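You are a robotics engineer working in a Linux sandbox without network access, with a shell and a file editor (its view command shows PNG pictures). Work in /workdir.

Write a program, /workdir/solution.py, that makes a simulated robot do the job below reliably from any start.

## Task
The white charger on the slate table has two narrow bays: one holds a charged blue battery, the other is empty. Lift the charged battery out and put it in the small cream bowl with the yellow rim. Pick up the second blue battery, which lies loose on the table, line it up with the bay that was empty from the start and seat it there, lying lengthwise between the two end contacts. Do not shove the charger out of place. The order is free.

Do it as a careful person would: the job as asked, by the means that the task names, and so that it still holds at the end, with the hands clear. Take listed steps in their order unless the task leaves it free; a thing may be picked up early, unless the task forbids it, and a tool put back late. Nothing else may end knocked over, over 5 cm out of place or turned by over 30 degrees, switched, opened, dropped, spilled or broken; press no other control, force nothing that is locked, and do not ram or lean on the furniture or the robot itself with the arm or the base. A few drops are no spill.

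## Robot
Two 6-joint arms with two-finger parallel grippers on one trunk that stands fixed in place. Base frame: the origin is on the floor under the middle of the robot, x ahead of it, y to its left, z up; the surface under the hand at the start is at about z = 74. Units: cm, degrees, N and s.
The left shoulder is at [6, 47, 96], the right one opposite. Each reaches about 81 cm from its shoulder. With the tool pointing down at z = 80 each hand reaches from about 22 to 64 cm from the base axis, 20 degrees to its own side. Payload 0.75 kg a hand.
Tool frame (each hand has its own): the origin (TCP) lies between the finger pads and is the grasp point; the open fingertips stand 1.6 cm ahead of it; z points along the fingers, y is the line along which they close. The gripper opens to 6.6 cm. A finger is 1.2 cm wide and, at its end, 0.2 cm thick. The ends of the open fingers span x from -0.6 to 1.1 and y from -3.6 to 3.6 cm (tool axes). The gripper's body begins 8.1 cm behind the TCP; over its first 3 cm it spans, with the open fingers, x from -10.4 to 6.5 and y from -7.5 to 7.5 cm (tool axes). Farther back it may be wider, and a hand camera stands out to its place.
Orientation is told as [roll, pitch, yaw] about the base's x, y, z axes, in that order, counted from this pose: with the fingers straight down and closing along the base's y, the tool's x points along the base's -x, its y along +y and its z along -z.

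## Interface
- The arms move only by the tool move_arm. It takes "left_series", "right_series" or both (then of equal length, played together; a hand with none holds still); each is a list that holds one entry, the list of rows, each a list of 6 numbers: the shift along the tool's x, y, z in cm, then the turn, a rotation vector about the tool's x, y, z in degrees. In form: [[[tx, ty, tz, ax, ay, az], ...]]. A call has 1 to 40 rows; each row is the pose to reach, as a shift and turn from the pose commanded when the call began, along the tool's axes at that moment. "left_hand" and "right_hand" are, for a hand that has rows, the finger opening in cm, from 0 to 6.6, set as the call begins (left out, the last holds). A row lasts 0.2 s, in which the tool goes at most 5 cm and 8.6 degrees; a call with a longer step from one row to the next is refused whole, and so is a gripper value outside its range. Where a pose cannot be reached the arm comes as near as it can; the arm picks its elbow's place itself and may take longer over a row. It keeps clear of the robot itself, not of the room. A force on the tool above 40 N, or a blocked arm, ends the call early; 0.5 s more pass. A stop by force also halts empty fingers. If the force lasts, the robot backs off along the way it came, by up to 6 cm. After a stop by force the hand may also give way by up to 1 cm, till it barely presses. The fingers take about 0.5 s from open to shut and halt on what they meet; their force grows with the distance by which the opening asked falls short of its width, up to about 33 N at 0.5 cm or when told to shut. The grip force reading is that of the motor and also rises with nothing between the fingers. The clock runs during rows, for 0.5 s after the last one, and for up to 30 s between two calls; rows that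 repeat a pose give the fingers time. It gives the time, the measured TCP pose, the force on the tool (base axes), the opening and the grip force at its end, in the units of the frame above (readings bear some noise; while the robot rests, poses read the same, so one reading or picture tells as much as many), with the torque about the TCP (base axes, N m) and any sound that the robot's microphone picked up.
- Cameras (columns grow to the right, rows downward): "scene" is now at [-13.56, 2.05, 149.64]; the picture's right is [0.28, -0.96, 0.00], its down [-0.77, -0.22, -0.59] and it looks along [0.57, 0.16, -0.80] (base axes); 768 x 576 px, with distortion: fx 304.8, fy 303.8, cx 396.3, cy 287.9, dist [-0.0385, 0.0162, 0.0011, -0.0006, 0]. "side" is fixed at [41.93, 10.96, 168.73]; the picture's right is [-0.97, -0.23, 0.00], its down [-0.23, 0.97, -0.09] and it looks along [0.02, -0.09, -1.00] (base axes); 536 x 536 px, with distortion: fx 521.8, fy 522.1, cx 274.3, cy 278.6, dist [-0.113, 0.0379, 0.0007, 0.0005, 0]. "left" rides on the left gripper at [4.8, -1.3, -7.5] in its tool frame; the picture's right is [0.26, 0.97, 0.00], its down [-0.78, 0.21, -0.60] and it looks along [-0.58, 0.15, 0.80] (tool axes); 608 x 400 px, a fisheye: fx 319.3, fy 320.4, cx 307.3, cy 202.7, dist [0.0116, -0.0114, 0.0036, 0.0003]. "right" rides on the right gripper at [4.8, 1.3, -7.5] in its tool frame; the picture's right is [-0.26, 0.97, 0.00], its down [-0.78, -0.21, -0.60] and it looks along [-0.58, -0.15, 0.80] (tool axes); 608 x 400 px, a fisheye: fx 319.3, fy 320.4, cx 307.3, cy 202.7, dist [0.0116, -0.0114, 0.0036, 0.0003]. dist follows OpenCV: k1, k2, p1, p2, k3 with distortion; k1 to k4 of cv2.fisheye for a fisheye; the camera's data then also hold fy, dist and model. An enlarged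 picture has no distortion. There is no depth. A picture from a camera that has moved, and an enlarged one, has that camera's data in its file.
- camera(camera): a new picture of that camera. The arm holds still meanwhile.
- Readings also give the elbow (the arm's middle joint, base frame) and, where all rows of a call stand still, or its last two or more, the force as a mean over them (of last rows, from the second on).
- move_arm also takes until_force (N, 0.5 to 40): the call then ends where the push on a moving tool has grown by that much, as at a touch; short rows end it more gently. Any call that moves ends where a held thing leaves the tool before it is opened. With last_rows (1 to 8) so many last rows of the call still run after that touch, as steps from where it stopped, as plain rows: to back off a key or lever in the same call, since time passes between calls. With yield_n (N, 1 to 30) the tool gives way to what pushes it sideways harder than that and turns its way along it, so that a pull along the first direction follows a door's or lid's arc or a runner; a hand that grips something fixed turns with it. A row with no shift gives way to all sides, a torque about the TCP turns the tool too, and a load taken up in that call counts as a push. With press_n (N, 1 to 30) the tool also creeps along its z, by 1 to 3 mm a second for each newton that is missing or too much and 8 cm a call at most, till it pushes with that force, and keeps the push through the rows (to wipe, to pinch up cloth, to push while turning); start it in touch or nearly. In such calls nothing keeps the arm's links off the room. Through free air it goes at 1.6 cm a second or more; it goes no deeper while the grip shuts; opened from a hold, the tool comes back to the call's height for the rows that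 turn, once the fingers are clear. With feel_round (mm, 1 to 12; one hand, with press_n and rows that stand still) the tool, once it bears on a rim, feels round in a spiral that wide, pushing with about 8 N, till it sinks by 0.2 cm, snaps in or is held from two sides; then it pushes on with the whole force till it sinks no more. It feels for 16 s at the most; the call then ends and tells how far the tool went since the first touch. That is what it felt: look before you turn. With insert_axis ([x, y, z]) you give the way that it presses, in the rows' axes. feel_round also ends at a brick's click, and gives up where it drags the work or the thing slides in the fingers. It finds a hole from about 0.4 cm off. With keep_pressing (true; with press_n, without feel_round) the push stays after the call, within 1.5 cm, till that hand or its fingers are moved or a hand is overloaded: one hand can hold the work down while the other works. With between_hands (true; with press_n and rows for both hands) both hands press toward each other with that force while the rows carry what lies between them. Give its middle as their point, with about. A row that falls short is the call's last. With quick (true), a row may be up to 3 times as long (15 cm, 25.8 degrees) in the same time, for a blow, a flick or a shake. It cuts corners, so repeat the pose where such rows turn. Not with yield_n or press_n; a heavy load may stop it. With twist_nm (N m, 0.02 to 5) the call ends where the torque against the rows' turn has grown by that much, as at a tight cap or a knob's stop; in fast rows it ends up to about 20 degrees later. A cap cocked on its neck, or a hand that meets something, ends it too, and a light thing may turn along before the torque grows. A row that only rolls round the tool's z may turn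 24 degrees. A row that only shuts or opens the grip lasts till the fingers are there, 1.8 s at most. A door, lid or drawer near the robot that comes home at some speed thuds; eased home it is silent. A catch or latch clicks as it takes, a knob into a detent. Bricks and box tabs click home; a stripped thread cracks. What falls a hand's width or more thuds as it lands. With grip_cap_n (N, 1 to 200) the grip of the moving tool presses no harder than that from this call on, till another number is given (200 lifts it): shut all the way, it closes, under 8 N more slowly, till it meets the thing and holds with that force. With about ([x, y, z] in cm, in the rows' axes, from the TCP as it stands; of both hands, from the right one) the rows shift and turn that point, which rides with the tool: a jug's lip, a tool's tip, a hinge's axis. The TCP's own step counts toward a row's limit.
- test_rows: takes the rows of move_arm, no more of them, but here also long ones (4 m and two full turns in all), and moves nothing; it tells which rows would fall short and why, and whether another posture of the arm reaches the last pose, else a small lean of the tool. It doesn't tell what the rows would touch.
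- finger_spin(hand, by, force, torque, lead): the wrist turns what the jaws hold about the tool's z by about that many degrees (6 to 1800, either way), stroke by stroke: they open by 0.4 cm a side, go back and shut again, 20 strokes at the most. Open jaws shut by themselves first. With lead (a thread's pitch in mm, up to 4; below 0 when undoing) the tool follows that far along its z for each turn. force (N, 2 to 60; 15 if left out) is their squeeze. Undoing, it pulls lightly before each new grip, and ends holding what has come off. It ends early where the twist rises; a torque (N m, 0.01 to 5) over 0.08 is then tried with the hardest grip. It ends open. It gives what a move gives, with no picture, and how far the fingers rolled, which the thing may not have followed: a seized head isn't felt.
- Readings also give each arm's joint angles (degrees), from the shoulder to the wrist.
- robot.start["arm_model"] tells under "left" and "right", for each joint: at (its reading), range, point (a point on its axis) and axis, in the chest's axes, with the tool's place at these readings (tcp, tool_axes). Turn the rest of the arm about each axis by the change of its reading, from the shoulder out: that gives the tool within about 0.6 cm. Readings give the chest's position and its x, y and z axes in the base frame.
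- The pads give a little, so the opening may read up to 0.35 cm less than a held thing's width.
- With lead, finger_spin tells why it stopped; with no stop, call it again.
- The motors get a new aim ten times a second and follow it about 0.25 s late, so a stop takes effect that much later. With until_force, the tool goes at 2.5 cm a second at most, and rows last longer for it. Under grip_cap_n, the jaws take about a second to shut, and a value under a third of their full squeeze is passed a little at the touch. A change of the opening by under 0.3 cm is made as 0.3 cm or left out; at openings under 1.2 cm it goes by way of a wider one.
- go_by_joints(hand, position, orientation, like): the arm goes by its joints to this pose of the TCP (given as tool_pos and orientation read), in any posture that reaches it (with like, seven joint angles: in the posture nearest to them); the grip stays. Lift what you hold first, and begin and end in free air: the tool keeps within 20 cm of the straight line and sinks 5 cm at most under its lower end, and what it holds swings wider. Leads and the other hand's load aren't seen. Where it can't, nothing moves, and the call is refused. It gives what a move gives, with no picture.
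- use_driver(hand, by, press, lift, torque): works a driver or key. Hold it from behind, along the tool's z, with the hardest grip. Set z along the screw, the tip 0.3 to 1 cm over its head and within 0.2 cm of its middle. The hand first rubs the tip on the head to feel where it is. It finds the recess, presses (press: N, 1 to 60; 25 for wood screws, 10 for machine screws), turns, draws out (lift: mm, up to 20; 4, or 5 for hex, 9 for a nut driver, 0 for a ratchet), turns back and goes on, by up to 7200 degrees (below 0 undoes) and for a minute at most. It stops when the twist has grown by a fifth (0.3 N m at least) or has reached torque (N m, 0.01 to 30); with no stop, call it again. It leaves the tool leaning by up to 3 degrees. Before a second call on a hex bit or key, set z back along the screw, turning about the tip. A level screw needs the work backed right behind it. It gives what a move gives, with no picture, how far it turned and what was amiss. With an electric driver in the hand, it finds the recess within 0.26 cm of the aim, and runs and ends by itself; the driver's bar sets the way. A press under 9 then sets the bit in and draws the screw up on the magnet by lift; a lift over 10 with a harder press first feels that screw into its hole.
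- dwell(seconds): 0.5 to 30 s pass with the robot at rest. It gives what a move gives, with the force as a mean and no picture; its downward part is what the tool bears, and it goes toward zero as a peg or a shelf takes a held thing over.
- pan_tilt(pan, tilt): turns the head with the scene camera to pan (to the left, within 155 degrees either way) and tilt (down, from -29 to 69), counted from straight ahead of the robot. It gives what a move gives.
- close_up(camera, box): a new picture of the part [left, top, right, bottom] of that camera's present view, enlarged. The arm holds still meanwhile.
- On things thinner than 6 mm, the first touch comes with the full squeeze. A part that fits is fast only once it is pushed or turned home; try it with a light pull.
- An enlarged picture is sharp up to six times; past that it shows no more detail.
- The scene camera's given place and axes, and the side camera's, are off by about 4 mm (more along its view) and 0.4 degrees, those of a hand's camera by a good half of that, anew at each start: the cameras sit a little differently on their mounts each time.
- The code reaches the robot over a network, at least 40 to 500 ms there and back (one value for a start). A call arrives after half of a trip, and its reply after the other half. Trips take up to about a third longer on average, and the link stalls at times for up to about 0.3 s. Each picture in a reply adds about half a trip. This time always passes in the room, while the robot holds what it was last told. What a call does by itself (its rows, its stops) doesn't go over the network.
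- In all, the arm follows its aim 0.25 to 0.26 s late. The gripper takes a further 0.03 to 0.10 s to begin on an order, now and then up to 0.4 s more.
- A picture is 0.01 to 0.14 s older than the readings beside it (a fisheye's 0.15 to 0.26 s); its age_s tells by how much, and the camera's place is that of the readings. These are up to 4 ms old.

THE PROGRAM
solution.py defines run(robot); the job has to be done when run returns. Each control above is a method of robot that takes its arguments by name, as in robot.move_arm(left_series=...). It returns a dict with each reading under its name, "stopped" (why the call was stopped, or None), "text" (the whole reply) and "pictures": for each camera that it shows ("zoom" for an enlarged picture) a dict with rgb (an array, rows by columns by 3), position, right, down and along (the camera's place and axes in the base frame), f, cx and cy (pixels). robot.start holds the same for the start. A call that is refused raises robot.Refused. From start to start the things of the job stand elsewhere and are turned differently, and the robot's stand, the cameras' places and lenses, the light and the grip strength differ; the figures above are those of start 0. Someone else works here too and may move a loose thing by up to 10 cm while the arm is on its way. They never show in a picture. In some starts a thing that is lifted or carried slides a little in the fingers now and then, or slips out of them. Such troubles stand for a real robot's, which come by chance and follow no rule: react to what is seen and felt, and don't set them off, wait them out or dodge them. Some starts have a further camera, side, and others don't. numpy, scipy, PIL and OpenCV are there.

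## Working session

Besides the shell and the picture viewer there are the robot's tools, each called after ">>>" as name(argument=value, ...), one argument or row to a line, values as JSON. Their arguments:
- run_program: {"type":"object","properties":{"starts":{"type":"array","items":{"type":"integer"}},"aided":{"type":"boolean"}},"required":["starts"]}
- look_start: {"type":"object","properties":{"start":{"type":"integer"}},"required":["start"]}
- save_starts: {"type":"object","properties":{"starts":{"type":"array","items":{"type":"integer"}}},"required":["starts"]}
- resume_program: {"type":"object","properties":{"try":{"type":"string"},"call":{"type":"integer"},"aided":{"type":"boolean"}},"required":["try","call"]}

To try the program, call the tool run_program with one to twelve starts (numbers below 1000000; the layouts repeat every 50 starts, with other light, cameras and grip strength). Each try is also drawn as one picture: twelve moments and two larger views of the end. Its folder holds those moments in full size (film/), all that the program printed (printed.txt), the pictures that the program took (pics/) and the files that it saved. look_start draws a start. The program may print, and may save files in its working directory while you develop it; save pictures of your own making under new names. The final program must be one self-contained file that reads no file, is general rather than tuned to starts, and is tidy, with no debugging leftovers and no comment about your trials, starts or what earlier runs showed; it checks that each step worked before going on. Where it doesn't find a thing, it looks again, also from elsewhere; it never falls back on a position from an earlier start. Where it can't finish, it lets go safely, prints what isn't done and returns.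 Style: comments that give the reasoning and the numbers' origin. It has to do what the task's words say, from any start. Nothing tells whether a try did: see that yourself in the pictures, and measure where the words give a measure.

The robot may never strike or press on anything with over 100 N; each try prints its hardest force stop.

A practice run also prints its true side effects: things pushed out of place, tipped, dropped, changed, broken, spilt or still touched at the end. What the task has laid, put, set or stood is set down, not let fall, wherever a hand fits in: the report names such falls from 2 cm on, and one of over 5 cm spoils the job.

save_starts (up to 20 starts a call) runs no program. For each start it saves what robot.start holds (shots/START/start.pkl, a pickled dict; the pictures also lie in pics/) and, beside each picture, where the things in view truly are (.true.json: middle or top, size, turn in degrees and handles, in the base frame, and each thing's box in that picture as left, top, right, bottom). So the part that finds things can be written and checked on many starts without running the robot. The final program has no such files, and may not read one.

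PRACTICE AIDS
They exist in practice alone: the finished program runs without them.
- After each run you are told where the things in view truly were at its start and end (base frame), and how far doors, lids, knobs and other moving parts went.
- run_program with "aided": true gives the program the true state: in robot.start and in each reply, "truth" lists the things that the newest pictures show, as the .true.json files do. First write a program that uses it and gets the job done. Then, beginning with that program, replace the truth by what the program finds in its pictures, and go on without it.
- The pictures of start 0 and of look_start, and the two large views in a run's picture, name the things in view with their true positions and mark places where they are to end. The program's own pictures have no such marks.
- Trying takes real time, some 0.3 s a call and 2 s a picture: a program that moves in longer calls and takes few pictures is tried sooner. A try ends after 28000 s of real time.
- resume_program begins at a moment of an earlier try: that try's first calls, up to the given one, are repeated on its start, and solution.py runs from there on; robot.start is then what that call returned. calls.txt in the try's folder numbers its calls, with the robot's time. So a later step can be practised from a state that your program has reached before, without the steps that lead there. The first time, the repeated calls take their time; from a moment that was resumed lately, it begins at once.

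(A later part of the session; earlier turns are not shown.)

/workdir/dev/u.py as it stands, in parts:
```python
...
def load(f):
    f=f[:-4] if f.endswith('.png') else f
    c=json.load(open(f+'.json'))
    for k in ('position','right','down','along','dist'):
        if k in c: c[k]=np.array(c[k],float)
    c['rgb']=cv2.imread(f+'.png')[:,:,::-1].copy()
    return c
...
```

View /tmp/end.png

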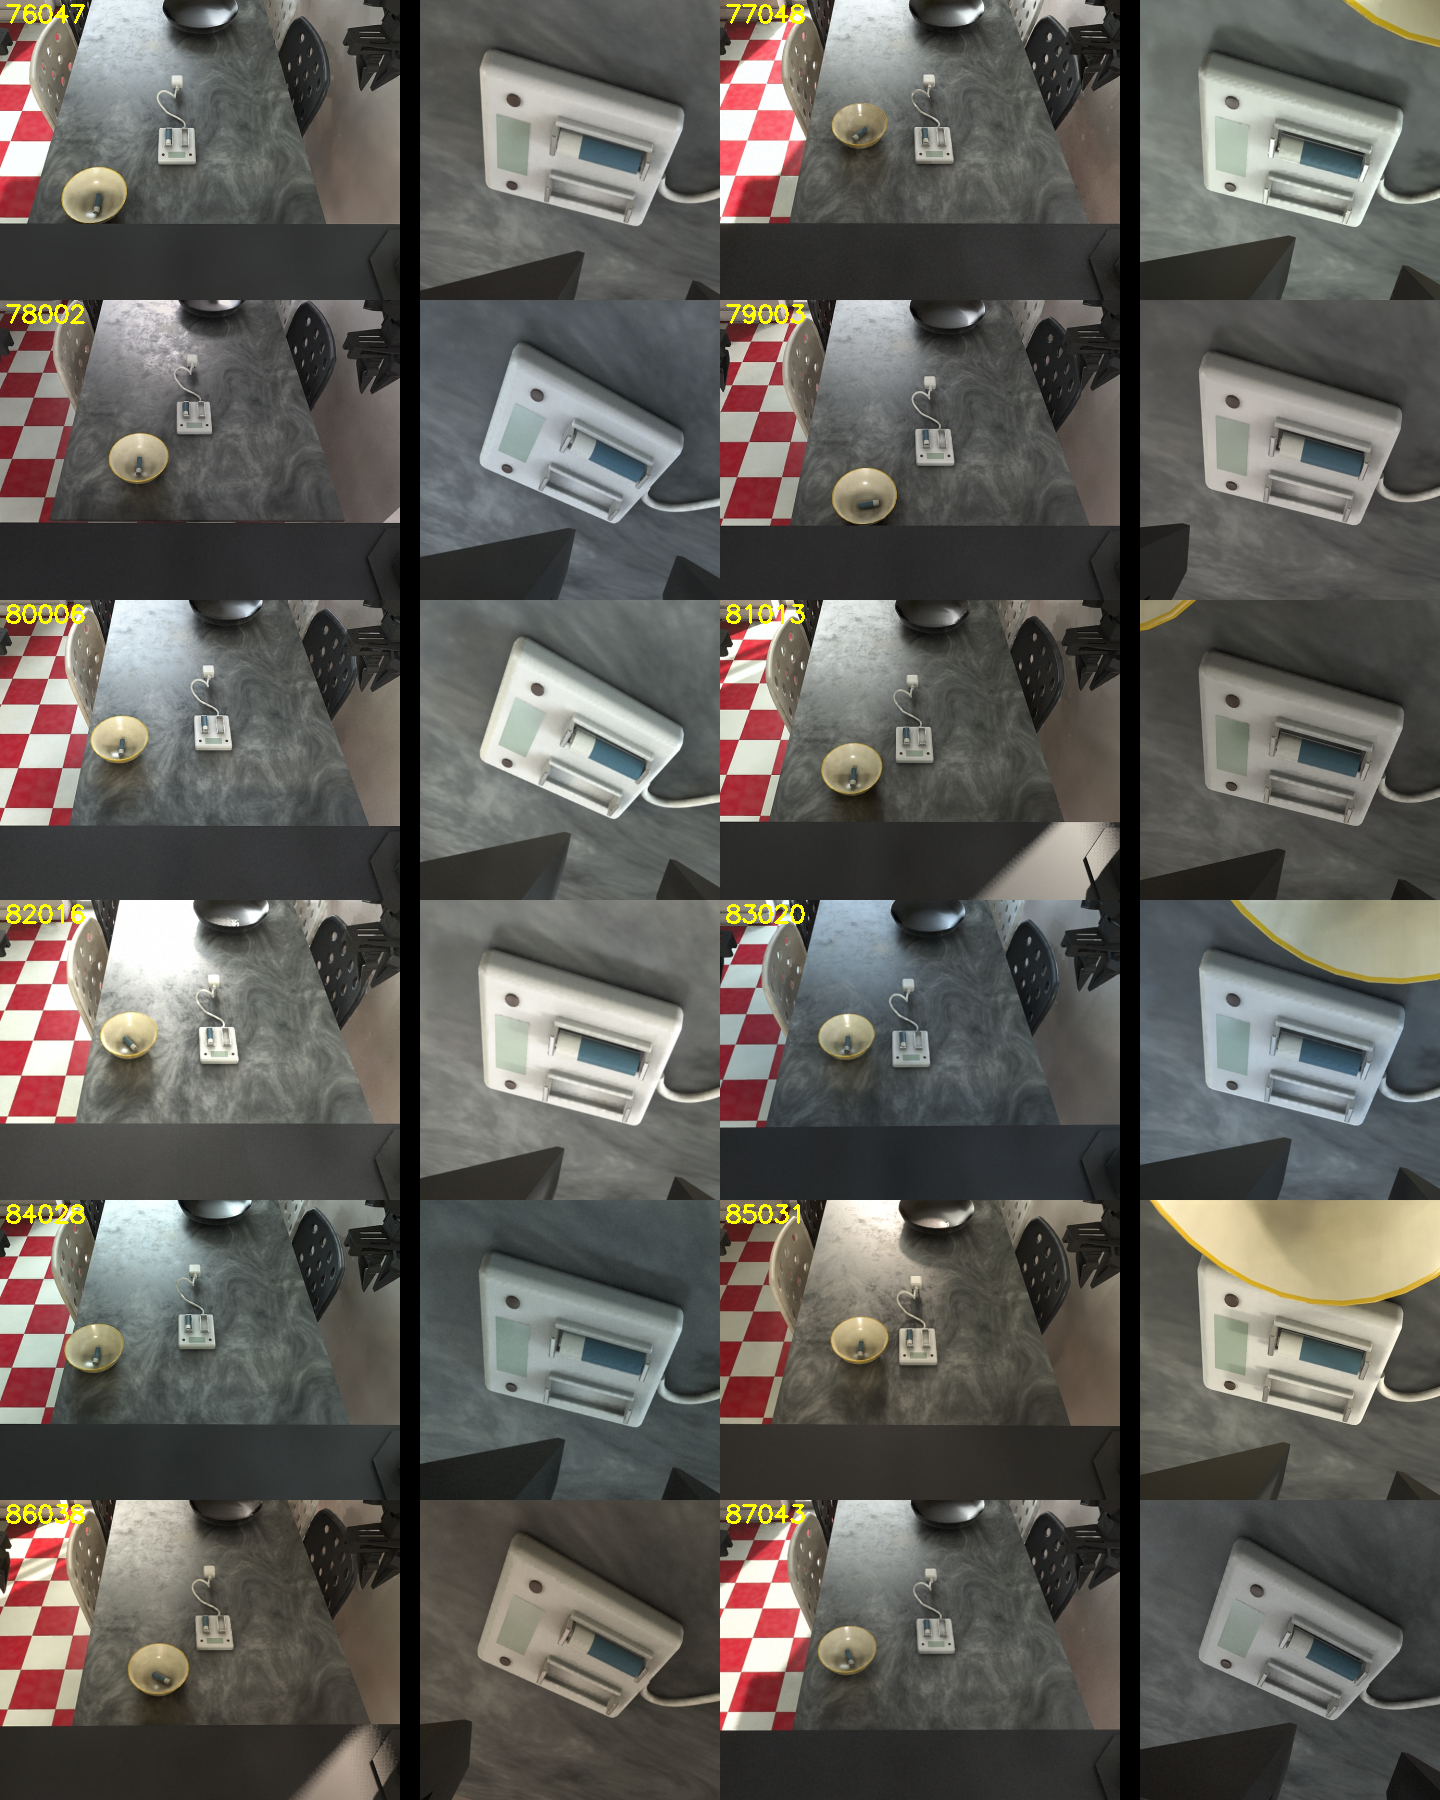

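```bash
cd /workdir && cat /tmp/seq.py; python3 /tmp/seq.py runs/044_start86038 runs/044_start87043; cat runs/044_start86038/calls.txt | cut -c1-160 | head -100
```

```text
import glob,cv2,json,numpy as np,sys
rows=[]
for run in sys.argv[1:]:
    ims=[]
    for f in sorted(glob.glob(run+'/pics/*_zoom.png')):
        j=json.load(open(f[:-4]+'.json'))
        if j['position'][2]>130:
            im=cv2.resize(cv2.imread(f),(330,200),interpolation=cv2.INTER_AREA); cv2.putText(im,run.split('start')[1]+' #'+f.split('/')[-1][:3],(3,16),0,.55,(0,255,255),2); ims.append(im)
    ims=(ims+[ims[0]*0]*10)[:10]; rows+=[np.hstack(ims[:5]),np.hstack(ims[5:])]
cv2.imwrite('/tmp/seq.png',np.vstack(rows))
1 1.2 s pan_tilt
2 1.4 s camera
3 1.8 s camera
4 2.3 s camera
5 7.2 s move_arm
6 8.1 s go_by_joints
7 10.6 s move_arm
8 11.6 s go_by_joints
9 11.8 s close_up
10 18.4 s move_arm
11 18.6 s close_up
12 25.8 s move_arm
13 26.1 s close_up
14 38.2 s move_arm
15 39.5 s move_arm
16 46.9 s move_arm
17 47.1 s camera
18 47.7 s close_up
19 51.1 s move_arm
20 51.3 s camera
21 53.6 s move_arm
22 53.8 s camera
23 56.5 s move_arm
24 56.7 s camera
25 58.2 s move_arm
26 60.8 s move_arm
27 61.0 s camera
28 65.8 s move_arm
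29 71.8 s move_arm
30 72.0 s camera
31 74.5 s move_arm
32 74.8 s camera
33 78.5 s move_arm
34 80.4 s move_arm
35 84.0 s move_arm
36 84.2 s camera
37 89.1 s move_arm
38 97.9 s move_arm
39 100.2 s move_arm
40 100.4 s camera
41 101.1 s close_up
42 104.2 s move_arm
43 104.4 s camera
44 111.8 s move_arm
45 112.0 s close_up
46 118.5 s move_arm
47 118.7 s close_up
48 125.3 s move_arm
49 125.5 s close_up
50 134.1 s move_arm
51 135.0 s move_arm
52 143.7 s move_arm
53 147.4 s move_arm
54 147.6 s camera
55 148.2 s close_up
56 151.3 s move_arm
57 151.5 s camera
58 153.7 s move_arm
59 153.9 s camera
60 157.2 s move_arm
61 157.4 s camera
62 158.8 s move_arm
63 161.9 s move_arm
64 162.1 s camera
65 170.3 s move_arm
66 174.8 s move_arm
67 180.8 s move_arm
68 181.0 s close_up
69 181.4 s camera
70 184.0 s move_arm
71 184.2 s close_up
72 184.6 s camera
73 187.3 s move_arm
74 187.5 s close_up
75 187.9 s camera
76 190.0 s move_arm
77 193.5 s move_arm
78 198.7 s move_arm
79 204.2 s move_arm
80 204.4 s close_up
81 210.6 s move_arm
82 210.8 s close_up
83 217.6 s move_arm
84 217.8 s close_up
85 223.6 s move_arm
86 230.2 s move_arm
```

View /tmp/seq.png

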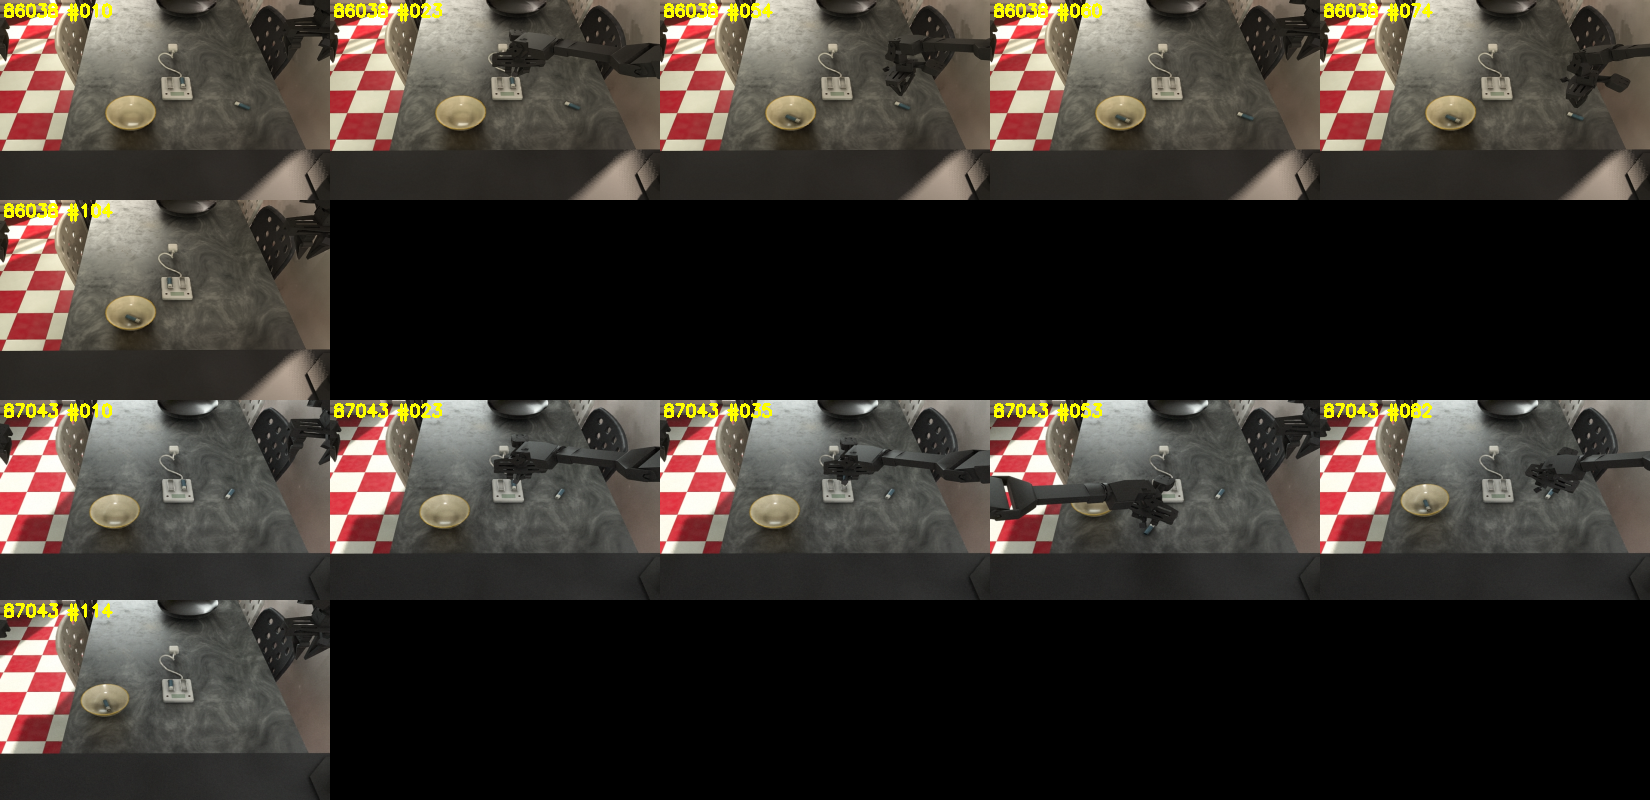

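```bash
cd /workdir && cat /tmp/hs.py; ls runs/044_start87043/pics/*.png | sed 's/.*\///' | tr '\n' ' '; echo; python3 - <<'E'
import glob,cv2,json,numpy as np
def strip(run,a,b):
    out=[]
    for f in sorted(glob.glob(run+'/pics/*.png')):
        n=int(f.split('/')[-1][:3])
        if a<=n<=b:
            j=json.load(open(f[:-4]+'.json'))
            im=cv2.resize(cv2.imread(f),(300,200),interpolation=cv2.INTER_AREA)
            cv2.putText(im,f.split('/')[-1][:-4]+' z%.0f'%j['position'][2],(3,16),0,.55,(0,255,255),2); out.append(im)
    return out
ims=strip('runs/044_start86038',50,60)
ims+= [ims[0]*0]*(-len(ims)%6)
ims+=strip('runs/044_start87043',35,70)
ims+= [ims[0]*0]*(-len(ims)%6)
cv2.imwrite('/tmp/a.png',np.vstack([np.hstack(ims[i:i+6]) for i in range(0,len(ims),6)]))
E
```

```text
import glob,cv2,json,numpy as np,sys
ims=[]
for spec in sys.argv[1:]:
    run,a,b=spec.split(':')
    for f in sorted(glob.glob(f'runs/{run}/pics/*.png')):
        n=int(f.split('/')[-1][:3])
        if int(a)<=n<=int(b) and ('left' in f or 'right' in f):
            j=json.load(open(f[:-4]+'.json'))
            im=cv2.resize(cv2.imread(f),(395,260),interpolation=cv2.INTER_AREA); cv2.putText(im,f"{run.split('start')[1]} #{n} {np.round(j['position'],1)}",(3,16),0,.5,(0,255,255),2); ims.append(im)
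while len(ims)%4: ims.append(ims[0]*0)
cv2.imwrite('/tmp/a.png',np.vstack([np.hstack(ims[i:i+4]) for i in range(0,len(ims),4)]))
000_left.png 000_right.png 000_scene.png 000_side.png 002_scene.png 003_left.png 004_right.png 010_zoom.png 013_zoom.png 016_zoom.png 022_right.png 023_zoom.png 025_right.png 028_right.png 030_right.png 034_right.png 035_zoom.png 041_right.png 046_right.png 052_left.png 053_zoom.png 055_left.png 057_left.png 060_left.png 063_left.png 067_left.png 070_left.png 075_left.png 081_right.png 082_zoom.png 085_right.png 087_right.png 089_right.png 093_right.png 099_zoom.png 100_right.png 103_zoom.png 104_right.png 107_zoom.png 108_right.png 114_zoom.png 116_zoom.png 119_zoom.png 
```

View /tmp/a.png

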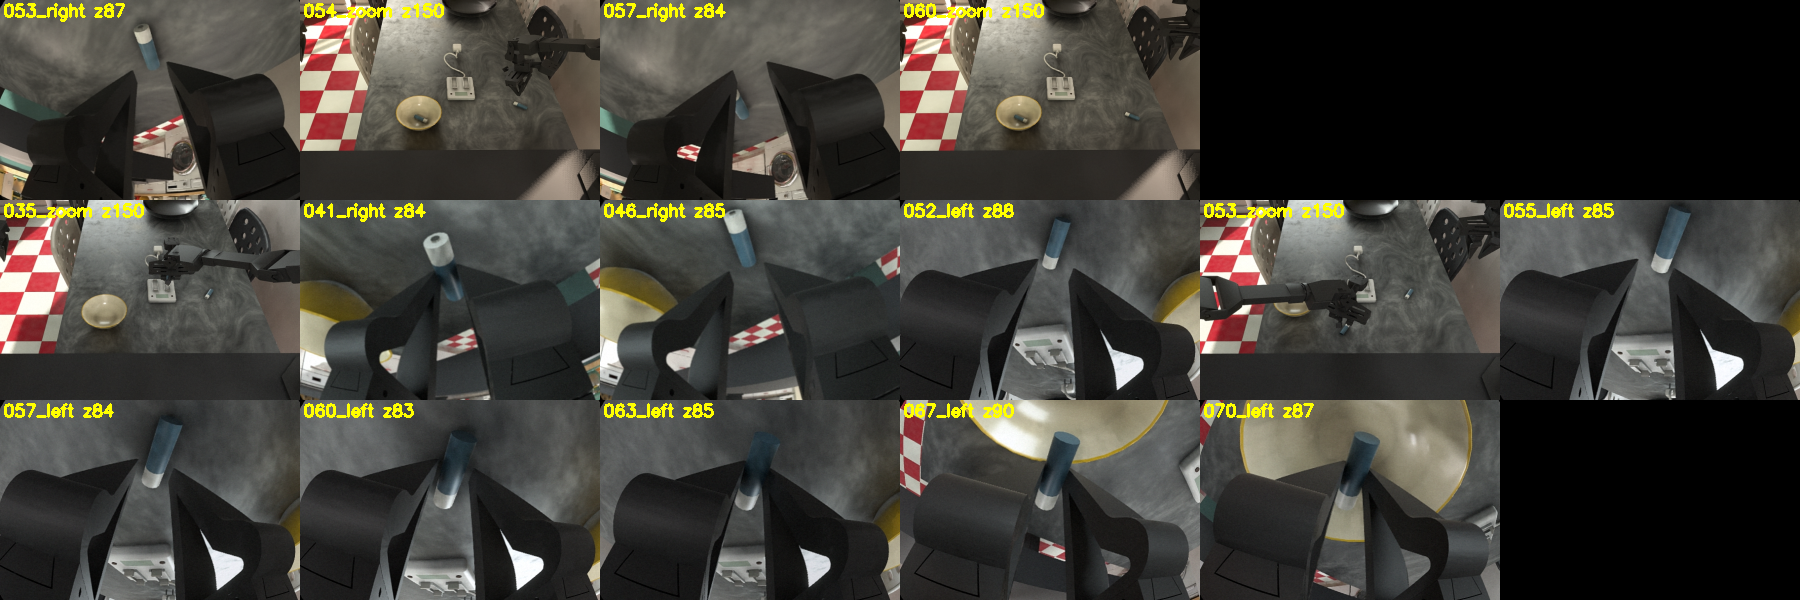

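```bash
cd /workdir && cmp solution.py runs/044_start87043/solution.py && echo "same file as last run"; python3 -m py_compile solution.py && echo compiles; grep -n "^import\|^from" solution.py; echo "--- file access / aids / trial words:"; grep -nE "open\(|imread|imwrite|pickle|np\.load|np\.save|truth|sleep|TODO|debug|trial|earlier run|start [0-9]" solution.py; echo "--- prints:"; grep -n "print(" solution.py; awk 'length>100' solution.py | wc -l; sed -n 1,40p solution.py; tail -90 solution.py
```

```text
same file as last run
compiles
12:import contextlib
13:import itertools
15:import cv2
16:import numpy as np
17:from scipy.ndimage import correlate1d, maximum_filter1d
18:from scipy.spatial import ConvexHull
19:from scipy.spatial.transform import Rotation
--- file access / aids / trial words:
--- prints:
1590:            print(f"Looking again: {trouble}.")
1595:        print(f"{'Done' if job.done(name) else 'NOT DONE'}: the {name} cell {goal}.")
0
"""Swap the batteries ("cells") of a two-bay charger.

The head camera finds charger, bowl and cells to about a centimetre. All finer work
is done with the hand cameras, by fitting 3-D outlines of the known things to the
edges in a picture. The charged cell goes to the bowl first, so that two cells never
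crowd the charger. Then one hand seats the loose cell while the other hand's camera
watches from the side. Where no one grip suits both ends of a way, the cell is laid
on the table and taken up anew. Every step is checked and, if need be, redone.

Units are cm and degrees. A pose is a 4 x 4 matrix in the base frame.
"""
import contextlib
import itertools

import cv2
import numpy as np
from scipy.ndimage import correlate1d, maximum_filter1d
from scipy.spatial import ConvexHull
from scipy.spatial.transform import Rotation

# ---- Sizes of the things, measured in enlarged pictures -----------------------------
TABLE_Z = 74.0                      # given with the robot
WORK_AREA = ((18, 76), (-48, 38))   # x and y range of the table that the arms can serve
DECK_X, DECK_Z = 18.0, 84.0         # front edge and top of the robot's own deck

# Cell frame: origin in the middle, x from the white end to the blue end.
CELL_R, CELL_HALF, BAND_X = 0.715, 2.45, -1.15

# Charger frame: origin in the middle of the top face, x from the display to the bays.
CHARGER_HALF, CHARGER_H, EDGE_R = (5.85, 5.0), 2.0, 0.62
DISPLAY_X, DISPLAY_Y = (-4.85, -2.85), 2.25
LAMP_X, LAMP_Y, LAMP_R, LAMP_H = -3.85, 3.6, 0.39, 0.09
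BAY_X, BAY_Y = 1.55, 2.2
BAY_HALF = (2.65, 0.85)             # inside: a cell has 0.2 of play each way lengthwise
WALL, RAIL_H, CONTACT_H = 0.3, 0.5, 1.2
CORD_H = 8.0                        # the cord arches this high behind the charger

BOWL_R, BOWL_H, BOWL_FLOOR = 7.4, 5.6, 0.5

# Hand frame: the tool's axes, with the origin midway between the fingers' ends.
        self.cells[name] = self.cell_near(arm, self.cells[name], 4)

    def lay_down(self, name, arm, goals):
        """Set the cell on the table. The soft arm allows aiming 0.2 too low, to be sure."""
        goal = self.goal_for(arm, self.table_goals(name) if self.bowl_has_moved() else goals)
        self.bring(arm, shifted(goal, EZ * 1.8))
        self.check_hold(arm)
        arm.move(shifted(goal, EZ * -0.2) @ inv(arm.held), pace=0.4)
        self.cells[name] = self.release(arm)
        self.cells[name] = self.cell_near(arm, self.cells[name], 4)

    def carry(self, name):
        """Take a cell to its goal, and return True, or else to a handier spot."""
        cell, spots = self.cells[name], self.table_goals(name)
        direct = self.plan(cell, self.final_goals(name), GRIPS)
        detour = self.plan(cell, spots, GRIPS + ODD_GRIPS)
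        plan = direct[1] if direct[0] < detour[0] else detour[1]
        if plan is None:
            raise Trouble(f"the {name} cell is out of reach")
        arm = plan[0]
        self.park(self.other(arm))
        try:
            if not self.pick(name, *plan):
                return False
            if plan is detour[1]:
                self.lay_down(name, arm, spots)
                return False
            (self.seat if name == "loose" else self.put_in_bowl)(name, arm)
            return True
        except self.setbacks:
            self.failed_grips.append(plan[:2])
            self.let_go(name, arm)
            raise

    def let_go(self, name, arm):
        """After trouble: never drop a cell that is still held. Lay it on a free spot of the
        table or, failing that, on whatever is right below it."""
        if arm.holds():
            with contextlib.suppress(*self.setbacks):
                arm.move(shifted(arm.hand, EZ * 2))
                arm.settle_aim()
                self.park(self.other(arm))
                self.lay_down(name, arm, self.table_goals(name))
        if arm.holds():
            with contextlib.suppress(*self.setbacks):
                room = self.clearance(extremes(arm, arm.hand), spare=0.3)
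                arm.move(shifted(arm.hand, EZ * -max(room, 0)), pace=0.4)
        if arm.held is not None:
            self.cells[name] = arm.hand @ arm.held
            arm.loosen()

    # -- the whole job
    def prepare(self):
        self.robot.pan_tilt(pan=0, tilt=52)     # at the middle of the work area
        self.whole_pictures.update(self.robot.camera(camera="scene")["pictures"])
        for arm in self.arms:
            with contextlib.suppress(*self.setbacks):   # at worst, the given place serves
                if arm.reading("opening") < WIDE_OPEN - 0.1:
                    arm.set_fingers(WIDE_OPEN)
                if not arm.calibrate_camera():
                    self.park(arm)                      # for another background
                    arm.calibrate_camera()

    def work(self):
        """One round: look at everything, then do what is left. True if nothing was."""
        self.survey()
        left = [name for name in self.cells if not self.done(name) and name not in self.missing]
        for name in left:
            self.bystander, = (cell for other, cell in self.cells.items() if other != name)
            if not any(self.carry(name) for _ in range(5)):
                raise Trouble(f"the {name} cell does not get to its goal")
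        if self.missing:
            raise Trouble(f"the {min(self.missing)} cell is nowhere to be seen")
        return not left


def run(robot):
    job = Job(robot)
    job.prepare()
    for job.round in range(12):     # one to do the job, one to check it, the rest for mishaps
        try:
            if job.work():
                break
        except job.setbacks as trouble:
            print(f"Looking again: {trouble}.")
    for arm in job.arms:
        with contextlib.suppress(*job.setbacks):
            job.park(arm)
    for name, goal in (("loose", "seated in the empty bay"), ("charged", "in the bowl")):
        print(f"{'Done' if job.done(name) else 'NOT DONE'}: the {name} cell {goal}.")
```

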